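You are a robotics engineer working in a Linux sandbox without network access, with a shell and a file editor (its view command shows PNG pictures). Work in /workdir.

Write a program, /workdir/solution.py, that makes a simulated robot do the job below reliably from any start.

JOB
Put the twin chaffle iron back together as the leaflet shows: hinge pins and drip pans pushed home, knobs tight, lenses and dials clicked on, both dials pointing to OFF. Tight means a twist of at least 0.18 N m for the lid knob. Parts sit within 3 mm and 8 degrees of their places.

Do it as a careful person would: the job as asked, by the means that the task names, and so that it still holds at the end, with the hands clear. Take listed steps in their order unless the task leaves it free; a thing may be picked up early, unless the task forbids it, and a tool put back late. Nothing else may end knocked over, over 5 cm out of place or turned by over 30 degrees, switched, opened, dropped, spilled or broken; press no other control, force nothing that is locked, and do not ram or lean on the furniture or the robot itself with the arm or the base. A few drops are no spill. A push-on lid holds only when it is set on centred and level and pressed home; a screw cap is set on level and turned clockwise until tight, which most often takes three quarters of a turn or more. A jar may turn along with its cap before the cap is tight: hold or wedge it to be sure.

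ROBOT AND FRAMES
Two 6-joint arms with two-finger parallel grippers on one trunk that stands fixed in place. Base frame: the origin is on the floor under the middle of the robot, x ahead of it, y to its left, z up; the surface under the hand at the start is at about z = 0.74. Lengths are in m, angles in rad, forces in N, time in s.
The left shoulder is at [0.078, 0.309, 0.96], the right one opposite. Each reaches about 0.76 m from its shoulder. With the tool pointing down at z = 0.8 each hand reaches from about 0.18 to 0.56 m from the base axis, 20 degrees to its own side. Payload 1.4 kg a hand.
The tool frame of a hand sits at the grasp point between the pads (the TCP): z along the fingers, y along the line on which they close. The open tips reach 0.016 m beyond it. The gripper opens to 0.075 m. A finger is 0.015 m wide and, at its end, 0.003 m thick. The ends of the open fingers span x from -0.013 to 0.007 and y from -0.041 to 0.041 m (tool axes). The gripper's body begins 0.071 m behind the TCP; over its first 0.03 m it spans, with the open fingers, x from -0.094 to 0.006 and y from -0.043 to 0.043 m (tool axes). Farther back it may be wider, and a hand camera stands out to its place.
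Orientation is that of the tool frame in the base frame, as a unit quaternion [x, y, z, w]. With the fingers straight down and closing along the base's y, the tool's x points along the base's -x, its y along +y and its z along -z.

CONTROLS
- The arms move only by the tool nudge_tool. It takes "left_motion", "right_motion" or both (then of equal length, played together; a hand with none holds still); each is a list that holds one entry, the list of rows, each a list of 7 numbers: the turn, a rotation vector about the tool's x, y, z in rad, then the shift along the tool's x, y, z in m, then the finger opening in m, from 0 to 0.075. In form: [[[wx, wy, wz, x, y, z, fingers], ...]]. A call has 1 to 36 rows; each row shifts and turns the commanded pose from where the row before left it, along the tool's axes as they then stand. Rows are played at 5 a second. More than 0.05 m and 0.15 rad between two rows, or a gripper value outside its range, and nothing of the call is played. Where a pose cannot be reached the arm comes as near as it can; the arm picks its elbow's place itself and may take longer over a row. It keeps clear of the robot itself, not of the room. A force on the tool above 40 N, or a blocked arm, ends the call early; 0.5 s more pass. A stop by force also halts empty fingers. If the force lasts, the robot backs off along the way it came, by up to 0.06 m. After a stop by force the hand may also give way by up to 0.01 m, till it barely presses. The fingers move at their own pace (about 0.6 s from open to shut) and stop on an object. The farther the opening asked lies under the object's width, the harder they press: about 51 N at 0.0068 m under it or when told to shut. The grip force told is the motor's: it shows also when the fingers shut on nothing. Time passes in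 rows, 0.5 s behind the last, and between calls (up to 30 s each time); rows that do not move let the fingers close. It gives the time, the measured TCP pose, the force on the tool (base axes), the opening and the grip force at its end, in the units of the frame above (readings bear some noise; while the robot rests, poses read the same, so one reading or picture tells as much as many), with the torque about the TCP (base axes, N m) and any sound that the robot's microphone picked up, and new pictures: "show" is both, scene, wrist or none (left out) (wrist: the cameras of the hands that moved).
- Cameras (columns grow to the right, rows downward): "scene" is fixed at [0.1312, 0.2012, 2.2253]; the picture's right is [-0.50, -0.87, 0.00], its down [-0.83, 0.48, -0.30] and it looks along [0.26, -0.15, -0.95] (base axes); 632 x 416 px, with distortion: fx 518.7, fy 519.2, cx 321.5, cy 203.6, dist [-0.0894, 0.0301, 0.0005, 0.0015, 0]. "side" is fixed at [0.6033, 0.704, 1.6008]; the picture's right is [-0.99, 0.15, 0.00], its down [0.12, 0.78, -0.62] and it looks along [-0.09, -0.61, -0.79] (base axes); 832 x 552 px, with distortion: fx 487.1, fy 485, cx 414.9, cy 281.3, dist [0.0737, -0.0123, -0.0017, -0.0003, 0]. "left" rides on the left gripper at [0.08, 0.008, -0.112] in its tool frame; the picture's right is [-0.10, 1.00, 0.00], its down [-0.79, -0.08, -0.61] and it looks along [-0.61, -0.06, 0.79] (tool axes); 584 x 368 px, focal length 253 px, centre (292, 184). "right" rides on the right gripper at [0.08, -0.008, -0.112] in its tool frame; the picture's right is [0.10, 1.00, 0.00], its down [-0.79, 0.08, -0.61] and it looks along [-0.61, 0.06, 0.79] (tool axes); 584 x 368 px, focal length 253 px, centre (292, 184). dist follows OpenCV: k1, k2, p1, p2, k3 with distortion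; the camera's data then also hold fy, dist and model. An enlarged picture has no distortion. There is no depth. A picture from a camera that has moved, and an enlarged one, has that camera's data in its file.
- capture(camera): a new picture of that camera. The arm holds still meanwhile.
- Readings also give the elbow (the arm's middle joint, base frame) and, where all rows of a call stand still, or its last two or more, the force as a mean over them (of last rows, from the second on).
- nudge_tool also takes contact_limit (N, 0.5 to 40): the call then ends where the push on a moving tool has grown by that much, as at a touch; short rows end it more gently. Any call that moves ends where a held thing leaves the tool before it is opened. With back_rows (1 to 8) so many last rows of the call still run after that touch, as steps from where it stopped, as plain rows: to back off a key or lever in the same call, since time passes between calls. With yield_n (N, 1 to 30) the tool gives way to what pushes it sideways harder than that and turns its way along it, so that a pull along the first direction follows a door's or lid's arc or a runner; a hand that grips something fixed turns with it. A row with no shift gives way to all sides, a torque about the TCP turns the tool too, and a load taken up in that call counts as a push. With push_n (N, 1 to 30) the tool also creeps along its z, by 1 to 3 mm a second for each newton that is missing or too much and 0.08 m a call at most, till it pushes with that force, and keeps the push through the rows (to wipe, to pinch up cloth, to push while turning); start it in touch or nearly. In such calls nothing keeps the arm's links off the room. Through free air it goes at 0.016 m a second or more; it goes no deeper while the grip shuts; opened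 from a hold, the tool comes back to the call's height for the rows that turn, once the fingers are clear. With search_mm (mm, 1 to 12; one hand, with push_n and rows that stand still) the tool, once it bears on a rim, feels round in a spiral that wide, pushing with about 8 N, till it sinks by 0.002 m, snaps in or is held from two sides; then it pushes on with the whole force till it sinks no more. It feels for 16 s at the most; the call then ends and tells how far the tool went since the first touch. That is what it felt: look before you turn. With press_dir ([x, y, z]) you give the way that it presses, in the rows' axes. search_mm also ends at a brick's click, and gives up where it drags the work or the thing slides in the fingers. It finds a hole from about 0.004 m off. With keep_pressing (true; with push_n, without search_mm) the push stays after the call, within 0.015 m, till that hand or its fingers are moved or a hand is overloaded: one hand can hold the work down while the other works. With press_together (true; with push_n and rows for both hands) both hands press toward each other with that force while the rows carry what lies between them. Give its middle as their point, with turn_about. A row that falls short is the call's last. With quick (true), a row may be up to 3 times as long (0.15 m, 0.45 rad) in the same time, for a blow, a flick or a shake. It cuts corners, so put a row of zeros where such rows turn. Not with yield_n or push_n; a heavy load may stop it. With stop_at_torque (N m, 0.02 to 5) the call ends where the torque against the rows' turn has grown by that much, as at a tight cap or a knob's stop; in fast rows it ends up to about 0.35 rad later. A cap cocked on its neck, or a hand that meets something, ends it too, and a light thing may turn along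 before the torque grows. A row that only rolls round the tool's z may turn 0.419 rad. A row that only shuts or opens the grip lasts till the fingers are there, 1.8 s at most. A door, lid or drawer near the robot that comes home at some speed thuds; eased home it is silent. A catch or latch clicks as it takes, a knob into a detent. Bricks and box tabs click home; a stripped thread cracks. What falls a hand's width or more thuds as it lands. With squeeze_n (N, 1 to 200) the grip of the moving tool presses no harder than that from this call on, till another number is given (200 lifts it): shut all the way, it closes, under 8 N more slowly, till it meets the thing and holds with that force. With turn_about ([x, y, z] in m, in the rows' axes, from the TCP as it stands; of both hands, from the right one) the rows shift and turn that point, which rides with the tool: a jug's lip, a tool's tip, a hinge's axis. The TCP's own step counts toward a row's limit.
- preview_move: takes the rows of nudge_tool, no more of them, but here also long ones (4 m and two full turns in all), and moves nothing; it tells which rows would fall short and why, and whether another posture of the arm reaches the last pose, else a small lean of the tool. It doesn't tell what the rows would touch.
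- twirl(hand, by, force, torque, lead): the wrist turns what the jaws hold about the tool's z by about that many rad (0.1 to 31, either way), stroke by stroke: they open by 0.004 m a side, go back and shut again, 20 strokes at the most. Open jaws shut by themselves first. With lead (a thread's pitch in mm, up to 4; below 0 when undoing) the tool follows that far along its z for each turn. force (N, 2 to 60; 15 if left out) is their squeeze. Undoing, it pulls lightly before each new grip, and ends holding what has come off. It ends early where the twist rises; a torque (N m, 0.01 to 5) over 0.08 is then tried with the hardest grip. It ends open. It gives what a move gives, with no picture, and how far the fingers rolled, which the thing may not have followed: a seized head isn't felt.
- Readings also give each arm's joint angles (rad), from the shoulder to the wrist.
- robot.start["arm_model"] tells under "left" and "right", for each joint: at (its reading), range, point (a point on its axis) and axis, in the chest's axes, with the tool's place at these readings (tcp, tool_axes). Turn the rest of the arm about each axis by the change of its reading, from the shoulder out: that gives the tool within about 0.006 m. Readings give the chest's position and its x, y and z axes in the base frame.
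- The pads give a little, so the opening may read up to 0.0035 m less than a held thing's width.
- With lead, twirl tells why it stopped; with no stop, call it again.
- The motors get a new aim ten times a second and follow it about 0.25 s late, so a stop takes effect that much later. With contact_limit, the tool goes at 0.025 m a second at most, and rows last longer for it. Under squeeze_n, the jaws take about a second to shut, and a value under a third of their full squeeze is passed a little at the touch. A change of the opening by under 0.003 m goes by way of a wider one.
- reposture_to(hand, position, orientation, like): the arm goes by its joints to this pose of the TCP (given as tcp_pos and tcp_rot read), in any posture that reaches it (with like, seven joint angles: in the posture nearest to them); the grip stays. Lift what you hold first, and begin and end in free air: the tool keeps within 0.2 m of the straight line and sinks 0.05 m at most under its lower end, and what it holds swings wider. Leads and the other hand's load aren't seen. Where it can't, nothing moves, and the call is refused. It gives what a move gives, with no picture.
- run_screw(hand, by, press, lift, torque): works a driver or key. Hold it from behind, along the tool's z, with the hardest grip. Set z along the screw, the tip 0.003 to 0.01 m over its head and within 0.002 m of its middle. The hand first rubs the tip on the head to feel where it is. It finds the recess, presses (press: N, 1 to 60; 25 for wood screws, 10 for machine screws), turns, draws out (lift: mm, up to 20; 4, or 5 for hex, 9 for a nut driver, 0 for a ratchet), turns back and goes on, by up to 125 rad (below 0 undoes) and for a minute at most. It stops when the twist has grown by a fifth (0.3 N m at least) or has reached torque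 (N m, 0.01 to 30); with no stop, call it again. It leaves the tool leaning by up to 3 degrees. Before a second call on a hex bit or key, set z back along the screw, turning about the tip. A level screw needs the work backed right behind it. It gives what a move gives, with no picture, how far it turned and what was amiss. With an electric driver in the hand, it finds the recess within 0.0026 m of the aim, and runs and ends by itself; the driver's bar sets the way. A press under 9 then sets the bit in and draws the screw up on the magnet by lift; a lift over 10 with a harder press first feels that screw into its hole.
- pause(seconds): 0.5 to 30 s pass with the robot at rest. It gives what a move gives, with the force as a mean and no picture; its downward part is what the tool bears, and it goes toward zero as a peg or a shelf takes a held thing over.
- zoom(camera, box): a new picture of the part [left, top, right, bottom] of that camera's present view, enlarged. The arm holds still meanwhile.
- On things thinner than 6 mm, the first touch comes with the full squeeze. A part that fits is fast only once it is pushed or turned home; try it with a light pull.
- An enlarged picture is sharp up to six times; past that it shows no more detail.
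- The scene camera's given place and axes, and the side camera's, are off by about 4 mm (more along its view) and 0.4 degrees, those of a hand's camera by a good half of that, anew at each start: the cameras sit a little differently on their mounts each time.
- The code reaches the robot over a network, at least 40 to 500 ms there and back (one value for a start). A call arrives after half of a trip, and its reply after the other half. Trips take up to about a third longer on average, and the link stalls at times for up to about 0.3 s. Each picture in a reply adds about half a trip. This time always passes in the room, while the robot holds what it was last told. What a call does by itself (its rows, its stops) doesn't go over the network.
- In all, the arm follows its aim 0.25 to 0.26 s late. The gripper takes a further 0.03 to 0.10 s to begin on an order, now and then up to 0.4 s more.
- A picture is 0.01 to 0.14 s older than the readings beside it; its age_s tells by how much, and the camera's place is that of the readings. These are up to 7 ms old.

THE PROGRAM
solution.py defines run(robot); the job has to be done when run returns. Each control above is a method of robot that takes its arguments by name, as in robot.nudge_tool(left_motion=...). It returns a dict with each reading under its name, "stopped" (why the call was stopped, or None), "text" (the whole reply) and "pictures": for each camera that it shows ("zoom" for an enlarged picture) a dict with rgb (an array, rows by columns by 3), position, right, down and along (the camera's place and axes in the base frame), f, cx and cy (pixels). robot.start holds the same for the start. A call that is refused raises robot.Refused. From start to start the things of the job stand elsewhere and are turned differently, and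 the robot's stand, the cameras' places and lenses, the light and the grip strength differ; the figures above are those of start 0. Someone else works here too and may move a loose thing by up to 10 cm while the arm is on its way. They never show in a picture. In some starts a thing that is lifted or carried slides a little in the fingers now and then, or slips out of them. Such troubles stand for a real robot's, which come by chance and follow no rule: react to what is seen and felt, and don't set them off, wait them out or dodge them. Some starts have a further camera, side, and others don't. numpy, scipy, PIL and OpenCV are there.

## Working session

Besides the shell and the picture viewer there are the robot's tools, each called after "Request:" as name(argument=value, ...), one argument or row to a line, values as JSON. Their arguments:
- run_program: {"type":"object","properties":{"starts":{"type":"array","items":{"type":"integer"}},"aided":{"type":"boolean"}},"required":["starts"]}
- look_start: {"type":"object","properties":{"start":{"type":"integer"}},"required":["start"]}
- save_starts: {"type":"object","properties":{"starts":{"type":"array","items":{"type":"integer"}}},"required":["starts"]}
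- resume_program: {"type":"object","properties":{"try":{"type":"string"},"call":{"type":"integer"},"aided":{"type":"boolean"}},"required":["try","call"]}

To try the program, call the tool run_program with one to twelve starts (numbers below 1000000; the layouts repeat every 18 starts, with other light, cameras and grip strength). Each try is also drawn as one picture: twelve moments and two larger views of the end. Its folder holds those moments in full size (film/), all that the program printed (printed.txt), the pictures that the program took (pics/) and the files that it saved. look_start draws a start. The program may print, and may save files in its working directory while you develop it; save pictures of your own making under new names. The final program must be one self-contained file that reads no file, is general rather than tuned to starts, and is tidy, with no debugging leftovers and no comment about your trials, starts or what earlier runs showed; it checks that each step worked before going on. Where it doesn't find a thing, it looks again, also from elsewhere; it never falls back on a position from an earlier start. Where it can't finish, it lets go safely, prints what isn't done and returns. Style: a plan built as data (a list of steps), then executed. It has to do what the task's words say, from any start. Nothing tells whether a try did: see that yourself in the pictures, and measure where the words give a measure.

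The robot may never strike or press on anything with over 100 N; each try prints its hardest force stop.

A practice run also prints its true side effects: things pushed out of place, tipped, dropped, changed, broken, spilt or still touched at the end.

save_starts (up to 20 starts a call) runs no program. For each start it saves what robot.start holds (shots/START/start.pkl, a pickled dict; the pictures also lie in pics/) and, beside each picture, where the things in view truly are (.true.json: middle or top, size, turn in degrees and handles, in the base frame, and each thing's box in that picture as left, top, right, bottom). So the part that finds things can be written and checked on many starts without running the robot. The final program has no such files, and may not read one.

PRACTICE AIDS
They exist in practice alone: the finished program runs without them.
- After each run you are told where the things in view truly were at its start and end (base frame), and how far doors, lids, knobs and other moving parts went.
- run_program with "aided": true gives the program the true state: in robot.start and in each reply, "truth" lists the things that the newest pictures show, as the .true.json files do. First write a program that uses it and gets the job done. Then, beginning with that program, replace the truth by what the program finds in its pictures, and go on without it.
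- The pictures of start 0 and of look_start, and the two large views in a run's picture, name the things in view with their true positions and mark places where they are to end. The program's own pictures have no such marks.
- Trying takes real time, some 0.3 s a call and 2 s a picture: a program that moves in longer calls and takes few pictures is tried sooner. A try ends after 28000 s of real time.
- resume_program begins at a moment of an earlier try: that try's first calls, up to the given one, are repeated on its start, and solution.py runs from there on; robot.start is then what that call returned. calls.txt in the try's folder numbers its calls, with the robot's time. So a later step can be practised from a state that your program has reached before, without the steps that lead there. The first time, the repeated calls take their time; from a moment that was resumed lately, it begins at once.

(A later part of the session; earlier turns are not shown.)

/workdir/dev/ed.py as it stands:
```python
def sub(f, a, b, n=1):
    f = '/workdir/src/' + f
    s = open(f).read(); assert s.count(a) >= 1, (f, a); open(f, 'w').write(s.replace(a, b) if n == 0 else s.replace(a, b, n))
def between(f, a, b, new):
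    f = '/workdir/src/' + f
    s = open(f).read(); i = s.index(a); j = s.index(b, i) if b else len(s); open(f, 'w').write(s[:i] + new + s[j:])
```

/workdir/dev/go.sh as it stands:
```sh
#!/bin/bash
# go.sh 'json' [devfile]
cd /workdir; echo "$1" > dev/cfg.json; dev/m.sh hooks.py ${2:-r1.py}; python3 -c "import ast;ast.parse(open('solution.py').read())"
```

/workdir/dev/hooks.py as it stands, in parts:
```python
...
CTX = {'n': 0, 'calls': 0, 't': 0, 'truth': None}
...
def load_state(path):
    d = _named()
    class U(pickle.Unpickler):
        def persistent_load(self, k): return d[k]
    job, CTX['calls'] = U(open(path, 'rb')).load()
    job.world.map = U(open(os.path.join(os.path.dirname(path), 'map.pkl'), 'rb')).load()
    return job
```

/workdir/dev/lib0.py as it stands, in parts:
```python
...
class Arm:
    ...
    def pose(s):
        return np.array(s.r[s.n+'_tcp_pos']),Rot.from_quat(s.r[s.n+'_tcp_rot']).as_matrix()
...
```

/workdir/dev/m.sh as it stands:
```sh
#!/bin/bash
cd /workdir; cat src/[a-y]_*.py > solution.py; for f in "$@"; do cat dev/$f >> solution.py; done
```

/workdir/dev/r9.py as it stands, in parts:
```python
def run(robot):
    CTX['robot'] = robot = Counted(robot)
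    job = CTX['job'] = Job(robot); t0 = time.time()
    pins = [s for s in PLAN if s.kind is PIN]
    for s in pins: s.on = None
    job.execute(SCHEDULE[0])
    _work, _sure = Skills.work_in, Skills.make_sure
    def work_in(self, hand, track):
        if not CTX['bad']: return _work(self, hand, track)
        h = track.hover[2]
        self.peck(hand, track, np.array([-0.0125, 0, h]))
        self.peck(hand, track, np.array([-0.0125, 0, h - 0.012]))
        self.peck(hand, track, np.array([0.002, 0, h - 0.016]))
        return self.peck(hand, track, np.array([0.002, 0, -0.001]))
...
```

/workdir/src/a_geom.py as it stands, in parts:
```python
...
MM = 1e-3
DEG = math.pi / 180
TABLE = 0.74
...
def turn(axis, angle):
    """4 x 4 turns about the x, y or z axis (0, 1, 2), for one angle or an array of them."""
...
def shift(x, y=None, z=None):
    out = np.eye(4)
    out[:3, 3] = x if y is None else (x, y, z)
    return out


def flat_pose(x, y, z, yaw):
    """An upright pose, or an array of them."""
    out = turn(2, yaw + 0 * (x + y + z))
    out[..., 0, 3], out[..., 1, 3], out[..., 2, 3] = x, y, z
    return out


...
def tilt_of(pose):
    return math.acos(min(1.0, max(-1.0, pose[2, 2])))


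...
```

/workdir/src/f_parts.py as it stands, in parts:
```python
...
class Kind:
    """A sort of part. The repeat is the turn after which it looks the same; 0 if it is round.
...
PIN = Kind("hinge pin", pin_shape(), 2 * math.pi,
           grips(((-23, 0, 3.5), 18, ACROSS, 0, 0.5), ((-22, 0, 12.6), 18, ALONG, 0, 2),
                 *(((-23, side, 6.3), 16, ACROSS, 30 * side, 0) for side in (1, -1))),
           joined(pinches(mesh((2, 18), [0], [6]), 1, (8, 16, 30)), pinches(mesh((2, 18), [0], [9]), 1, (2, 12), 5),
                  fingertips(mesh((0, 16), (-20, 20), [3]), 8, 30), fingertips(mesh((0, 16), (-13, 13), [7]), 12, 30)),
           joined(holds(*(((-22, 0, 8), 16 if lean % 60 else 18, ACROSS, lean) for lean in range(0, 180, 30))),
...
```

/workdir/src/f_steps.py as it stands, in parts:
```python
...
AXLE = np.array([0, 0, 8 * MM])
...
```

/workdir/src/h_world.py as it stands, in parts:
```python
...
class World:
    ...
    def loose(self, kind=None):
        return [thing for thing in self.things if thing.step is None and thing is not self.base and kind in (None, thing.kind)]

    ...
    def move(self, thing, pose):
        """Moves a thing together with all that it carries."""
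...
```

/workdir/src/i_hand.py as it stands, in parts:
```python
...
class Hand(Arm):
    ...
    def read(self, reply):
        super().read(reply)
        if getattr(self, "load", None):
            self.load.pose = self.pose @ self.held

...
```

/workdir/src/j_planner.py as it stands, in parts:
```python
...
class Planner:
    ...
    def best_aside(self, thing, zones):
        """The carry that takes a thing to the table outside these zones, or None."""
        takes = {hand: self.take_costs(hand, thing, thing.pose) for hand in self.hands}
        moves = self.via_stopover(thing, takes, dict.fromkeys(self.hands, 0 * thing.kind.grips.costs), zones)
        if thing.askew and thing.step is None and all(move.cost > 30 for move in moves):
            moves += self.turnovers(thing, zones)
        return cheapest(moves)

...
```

```bash
cd /workdir; ls runs/045_start105/*.pkl runs/046_start105/*.pkl; cat dev/e57.py | head -30; cat > dev/e60.py <<'E'
import os,sys,glob,time
os.chdir('/tmp')
exec(''.join(open(f).read() for f in sorted(glob.glob('/workdir/src/[a-y]_*.py')))+open('/workdir/dev/hooks.py').read())
class R: start={}; Refused=Exception
CTX['robot']=R()
Kind.__module__
job=CTX['job']=load_state('/workdir/runs/045_start105/s11.pkl')
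W=job.world
pin=W.loose(PIN)[0]
for name,B in (('105',W.base.pose.copy()),('309',flat_pose(0.579,0.024,TABLE,0.5*DEG)),('311',flat_pose(0.539,-0.131,TABLE,-88*DEG))):
    W.move(W.base,B)
    for rel in ((126,70),(120,90),(112,88),(130,95)):
        pin.pose=B@shift(rel[0]*MM,rel[1]*MM,0.034+0.031)@turn(2,0.3)@turn(1,-math.pi/2)@shift(-AXLE)
        t=time.time(); m=job.planner.best_aside(pin,())
        print(name,rel,pin.pose[:3,3].round(3).tolist(), m and (m.hand.name,round(m.cost,1),(m.grips or PIN.grips).widths[m.grip],round(tilt_of(m.stopover)/DEG),m.stopover[:3,0].round(2).tolist()),round(time.time()-t,1))
E
python3 dev/e60.py
```

```text
runs/045_start105/map.pkl
runs/045_start105/s1.pkl
runs/045_start105/s10.pkl
runs/045_start105/s11.pkl
runs/045_start105/s12.pkl
runs/045_start105/s2.pkl
runs/045_start105/s3.pkl
runs/045_start105/s4.pkl
runs/045_start105/s5.pkl
runs/045_start105/s6.pkl
runs/045_start105/s7.pkl
runs/045_start105/s8.pkl
runs/045_start105/s9.pkl
runs/046_start105/map.pkl
runs/046_start105/s11.pkl
runs/046_start105/s12.pkl
from ed import *
between('l_job.py','    def account_for(','    def recover(','''    def account_for(self, thing):
        """Traces a part that keeps failing to show in its place; it keeps its step unless it is found elsewhere."""
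        step, pose, thing.step, thing.unseen = thing.step, thing.pose, None, 0
        if not self.trace(thing):
            thing.pose = pose
            self.world.things.append(thing)
        if thing.pose is pose or step.holds(inverse(self.world.base.pose) @ thing.pose):
            thing.step = step

''')
sub('l_job.py','if thing.unseen > 2 and not','if thing.step and thing.unseen > 2 and not')
sub('k_skills.py','''        if fit.seen < self.SEEN:
            raise Setback(f"the {thing.kind.name} is not where it was")''','''        if fit.seen < self.SEEN:
            thing.unseen += 1
            raise Setback(f"the {thing.kind.name} is not where it was")''')
sub('k_skills.py','''            hand.grip(grips.openings[move.grip])
''','''            hand.grip(grips.openings[move.grip])
            thing.unseen += 2
''')
105 (126, 70) [0.604, 0.042, 0.805] ('left', np.float64(26.1), np.float64(0.006), 5, [-0.94, -0.34, 0.09]) 0.8
105 (120, 90) [0.625, 0.047, 0.805] ('left', np.float64(31.6), np.float64(0.006), 21, [-0.94, -0.34, 0.09]) 0.8
105 (112, 88) [0.623, 0.055, 0.805] ('left', np.float64(31.7), np.float64(0.006), 21, [-0.94, -0.34, 0.09]) 0.8
105 (130, 95) [0.629, 0.036, 0.805] ('left', np.float64(32.0), np.float64(0.006), 21, [-0.94, -0.34, 0.09]) 1.0
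309 (126, 70) [0.712, 0.098, 0.805] ('left', np.float64(34.8), np.float64(0.006), 21, [-0.17, 0.98, 0.09]) 0.5
309 (120, 90) [0.706, 0.117, 0.805] ('left', np.float64(34.4), np.float64(0.006), 21, [-0.17, 0.98, 0.09]) 0.6
309 (112, 88) [0.698, 0.115, 0.805] ('left', np.float64(34.7), np.float64(0.006), 22, [-0.17, 0.97, 0.17]) 0.5
309 (130, 95) [0.716, 0.123, 0.805] ('left', np.float64(33.0), np.float64(0.006), 21, [-0.17, 0.98, 0.09]) 0.5
311 (126, 70) [0.616, -0.262, 0.805] ('right', np.float64(30.5), np.float64(0.006), 21, [-0.5, -0.86, 0.09]) 0.5
311 (120, 90) [0.636, -0.255, 0.805] ('right', np.float64(30.5), np.float64(0.006), 21, [-0.5, -0.86, 0.09]) 0.5
311 (112, 88) [0.633, -0.247, 0.805] ('right', np.float64(30.8), np.float64(0.006), 21, [-0.5, -0.86, 0.09]) 0.5
311 (130, 95) [0.641, -0.265, 0.805] ('right', np.float64(38.6), np.float64(0.006), 22, [-0.49, -0.85, 0.17]) 0.5
```

```bash
cd /workdir; sed -i "s/^    job.execute(SCHEDULE\[0\])$/    job.execute(SCHEDULE[0]); job.execute(Task('room', Job.make_room, (pins,)))/" dev/r9.py; dev/go.sh '{"pics":1,"fits":1,"cycles":4,"final":1}' r9.py
```

```text
(no output)
```

Request:
run_program(
  starts=[309,302,306,307],
  aided=true,
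)

```text
start 309: the program ran to its end; ended at 856 s after 399 calls; force stops 0; side effects: none; picture: runs/048_start309/film.png
truly, at the start (base frame, m): twin chaffle iron base middle [0.579, 0.024, 0.781], turned 0.0 degrees; heating ring middle [0.356, 0.052, 0.744], turned 16.0 degrees; lower waffle plate middle [0.473, 0.311, 0.748], turned -84.0 degrees; upper waffle plate middle [0.358, 0.5, 0.764], turned 13.0 degrees; teal iron lid middle [0.688, 0.496, 0.755], turned -106.0 degrees; hinge pin middle [0.458, 0.198, 0.748], turned 12.0 degrees; drip pan middle [0.665, 0.329, 0.75], turned 13.0 degrees; heating ring middle [0.339, -0.252, 0.744], turned -10.0 degrees; lower waffle plate middle [0.509, -0.221, 0.748], turned 19.0 degrees; upper waffle plate middle [0.423, -0.45, 0.764], turned 10.0 degrees; yellow iron lid middle [0.688, -0.426, 0.755], turned -151.0 degrees; hinge pin middle [0.408, -0.331, 0.748], turned -174.0 degrees; drip pan middle [0.64, -0.246, 0.75], turned -179.0 degrees; lid knob middle [0.534, 0.185, 0.75], turned -50.0 degrees; heat dial middle [0.383, -0.06, 0.749], turned 3.0 degrees; lamp lens middle [0.32, 0.212, 0.747], turned 67.0 degrees
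truly, at the end (base frame, m): twin chaffle iron base middle [0.579, 0.024, 0.781], turned 0.0 degrees; heating ring middle [0.356, 0.052, 0.744], turned 16.0 degrees; lower waffle plate middle [0.473, 0.311, 0.748], turned -84.0 degrees; upper waffle plate middle [0.358, 0.5, 0.764], turned 13.0 degrees; teal iron lid middle [0.688, 0.496, 0.755], turned -106.0 degrees; hinge pin middle [0.685, 0.113, 0.808], turned 176.0 degrees; drip pan middle [0.665, 0.329, 0.75], turned 13.0 degrees; heating ring middle [0.339, -0.252, 0.744], turned -10.0 degrees; lower waffle plate middle [0.509, -0.221, 0.748], turned 19.0 degrees; upper waffle plate middle [0.423, -0.45, 0.764], turned 10.0 degrees; yellow iron lid middle [0.688, -0.426, 0.755], turned -151.0 degrees; hinge pin middle [0.408, -0.331, 0.748], turned -174.0 degrees; drip pan middle [0.64, -0.246, 0.75], turned -179.0 degrees; lid knob middle [0.534, 0.185, 0.75], turned -50.0 degrees; heat dial middle [0.383, -0.06, 0.749], turned 3.0 degrees; lamp lens middle [0.32, 0.212, 0.747], turned 67.0 degrees
Setback while trying to fit pin: the hinge pin (right) does not show in its place
Setback while trying to fit pin: the hinge pin (right) sticks
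Setback while trying to fit pin: the hinge pin (right) does not show in its place
Setback while trying to fit pin: the hinge pin (right) does not show in its place
Setback while trying to fit pin: the hinge pin (right) does not show in its place

start 302: the program ran to its end; ended at 728 s after 322 calls; force stops 0; side effects: none; picture: runs/048_start302/film.png
truly, at the start (base frame, m): twin chaffle iron base middle [0.577, -0.172, 0.781], turned 4.0 degrees; heating ring middle [0.363, 0.102, 0.744], turned -120.0 degrees; lower waffle plate middle [0.498, 0.176, 0.748], turned -79.0 degrees; upper waffle plate middle [0.384, 0.345, 0.764], turned 66.0 degrees; teal iron lid middle [0.706, 0.241, 0.755], turned -26.0 degrees; hinge pin middle [0.499, 0.053, 0.748], turned -41.0 degrees; drip pan middle [0.644, 0.007, 0.75], turned 115.0 degrees; heating ring middle [0.352, -0.328, 0.744], turned 127.0 degrees; lower waffle plate middle [0.492, -0.41, 0.748], turned -92.0 degrees; upper waffle plate middle [0.343, -0.541, 0.764], turned -91.0 degrees; yellow iron lid middle [0.569, -0.598, 0.755], turned 138.0 degrees; hinge pin middle [0.659, -0.36, 0.748], turned 119.0 degrees; drip pan middle [0.761, -0.432, 0.75], turned -161.0 degrees; lid knob middle [0.304, -0.111, 0.75], turned -135.0 degrees; heat dial middle [0.429, 0.016, 0.749], turned 12.0 degrees; lamp lens middle [0.476, -0.002, 0.747], turned 17.0 degrees
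truly, at the end (base frame, m): twin chaffle iron base middle [0.549, -0.174, 0.781], turned 4.0 degrees; heating ring middle [0.363, 0.102, 0.744], turned -120.0 degrees; lower waffle plate middle [0.498, 0.176, 0.748], turned -79.0 degrees; upper waffle plate middle [0.384, 0.345, 0.764], turned 66.0 degrees; teal iron lid middle [0.706, 0.241, 0.755], turned -26.0 degrees; hinge pin middle [0.67, -0.046, 0.748], turned 4.0 degrees; drip pan middle [0.643, 0.008, 0.75], turned 115.0 degrees; heating ring middle [0.352, -0.328, 0.744], turned 127.0 degrees; lower waffle plate middle [0.492, -0.41, 0.748], turned -92.0 degrees; upper waffle plate middle [0.343, -0.541, 0.764], turned -91.0 degrees; yellow iron lid middle [0.569, -0.598, 0.755], turned 138.0 degrees; hinge pin middle [0.659, -0.36, 0.748], turned 119.0 degrees; drip pan middle [0.761, -0.432, 0.75], turned -161.0 degrees; lid knob middle [0.278, -0.035, 0.75], turned -154.0 degrees; heat dial middle [0.429, 0.016, 0.749], turned 12.0 degrees; lamp lens middle [0.476, -0.002, 0.747], turned 17.0 degrees
Setback while trying to room: the right arm was stopped: stopped in row 4 (right hand): the held thing left the tool; the commanded pose is now the measured one

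start 306: the program ran to its end; ended at 725 s after 396 calls; force stops 0; side effects: none; picture: runs/048_start306/film.png
truly, at the start (base frame, m): twin chaffle iron base middle [0.534, -0.02, 0.781], turned -90.0 degrees; heating ring middle [0.285, 0.144, 0.744], turned 142.0 degrees; lower waffle plate middle [0.539, 0.222, 0.748], turned 67.0 degrees; upper waffle plate middle [0.372, 0.323, 0.764], turned -7.0 degrees; teal iron lid middle [0.528, 0.407, 0.755], turned 173.0 degrees; hinge pin middle [0.375, 0.088, 0.748], turned 110.0 degrees; drip pan middle [0.688, 0.21, 0.75], turned -26.0 degrees; heating ring middle [0.312, -0.166, 0.744], turned 93.0 degrees; lower waffle plate middle [0.438, -0.28, 0.748], turned -4.0 degrees; upper waffle plate middle [0.348, -0.453, 0.764], turned 109.0 degrees; yellow iron lid middle [0.521, -0.482, 0.755], turned -10.0 degrees; hinge pin middle [0.683, 0.015, 0.748], turned 127.0 degrees; drip pan middle [0.658, -0.325, 0.75], turned -169.0 degrees; lid knob middle [0.37, 0.21, 0.75], turned 142.0 degrees; heat dial middle [0.321, -0.052, 0.749], turned -154.0 degrees; lamp lens middle [0.35, 0.15, 0.747], turned -93.0 degrees
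truly, at the end (base frame, m): twin chaffle iron base middle [0.529, -0.15, 0.781], turned -89.0 degrees; heating ring middle [0.285, 0.144, 0.744], turned 142.0 degrees; lower waffle plate middle [0.539, 0.222, 0.748], turned 67.0 degrees; upper waffle plate middle [0.372, 0.323, 0.764], turned -7.0 degrees; teal iron lid middle [0.528, 0.407, 0.755], turned 173.0 degrees; hinge pin middle [0.662, -0.311, 0.748], turned -66.0 degrees; drip pan middle [0.688, 0.21, 0.75], turned -26.0 degrees; heating ring middle [0.312, -0.166, 0.744], turned 93.0 degrees; lower waffle plate middle [0.369, -0.331, 0.748], turned 60.0 degrees; upper waffle plate middle [0.348, -0.453, 0.764], turned 109.0 degrees; yellow iron lid middle [0.521, -0.482, 0.755], turned -10.0 degrees; hinge pin middle [0.683, 0.015, 0.748], turned 127.0 degrees; drip pan middle [0.616, -0.374, 0.75], turned -120.0 degrees; lid knob middle [0.37, 0.21, 0.75], turned 142.0 degrees; heat dial middle [0.321, -0.052, 0.749], turned -154.0 degrees; lamp lens middle [0.35, 0.15, 0.747], turned -93.0 degrees
Setback while trying to fit pin: the hinge pin (right) does not show in its place
Setback while trying to fit pin: the hinge pin (right) does not show in its place

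start 307: the program ran to its end; ended at 539 s after 281 calls; force stops 0; side effects: none; picture: runs/048_start307/film.png
truly, at the start (base frame, m): twin chaffle iron base middle [0.596, -0.064, 0.781], turned -86.0 degrees; heating ring middle [0.344, 0.214, 0.744], turned -134.0 degrees; lower waffle plate middle [0.562, 0.164, 0.748], turned -91.0 degrees; upper waffle plate middle [0.371, 0.357, 0.764], turned 48.0 degrees; teal iron lid middle [0.714, 0.356, 0.755], turned -17.0 degrees; hinge pin middle [0.499, 0.35, 0.748], turned 89.0 degrees; drip pan middle [0.711, 0.164, 0.75], turned -171.0 degrees; heating ring middle [0.386, 0.037, 0.744], turned 180.0 degrees; lower waffle plate middle [0.57, -0.311, 0.748], turned -70.0 degrees; upper waffle plate middle [0.402, -0.532, 0.764], turned -160.0 degrees; yellow iron lid middle [0.719, -0.538, 0.755], turned 152.0 degrees; hinge pin middle [0.566, -0.484, 0.748], turned -106.0 degrees; drip pan middle [0.739, -0.312, 0.75], turned 79.0 degrees; lid knob middle [0.367, 0.132, 0.75], turned 175.0 degrees; heat dial middle [0.351, -0.153, 0.749], turned 111.0 degrees; lamp lens middle [0.321, -0.013, 0.747], turned 111.0 degrees
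truly, at the end (base frame, m): twin chaffle iron base middle [0.596, -0.064, 0.781], turned -86.0 degrees; heating ring middle [0.344, 0.214, 0.744], turned -134.0 degrees; lower waffle plate middle [0.562, 0.164, 0.748], turned -91.0 degrees; upper waffle plate middle [0.371, 0.357, 0.764], turned 48.0 degrees; teal iron lid middle [0.714, 0.356, 0.755], turned -17.0 degrees; hinge pin middle [0.617, 0.249, 0.748], turned -20.0 degrees; drip pan middle [0.711, 0.164, 0.75], turned -171.0 degrees; heating ring middle [0.386, 0.037, 0.744], turned 180.0 degrees; lower waffle plate middle [0.562, -0.382, 0.748], turned -70.0 degrees; upper waffle plate middle [0.402, -0.532, 0.764], turned -160.0 degrees; yellow iron lid middle [0.719, -0.538, 0.755], turned 152.0 degrees; hinge pin middle [0.776, -0.159, 0.748], turned 92.0 degrees; drip pan middle [0.739, -0.312, 0.75], turned 79.0 degrees; lid knob middle [0.367, 0.132, 0.75], turned 175.0 degrees; heat dial middle [0.351, -0.153, 0.749], turned 111.0 degrees; lamp lens middle [0.321, -0.013, 0.747], turned 111.0 degrees
Setback while trying to fit pin: the hinge pin (right) does not show in its place
```

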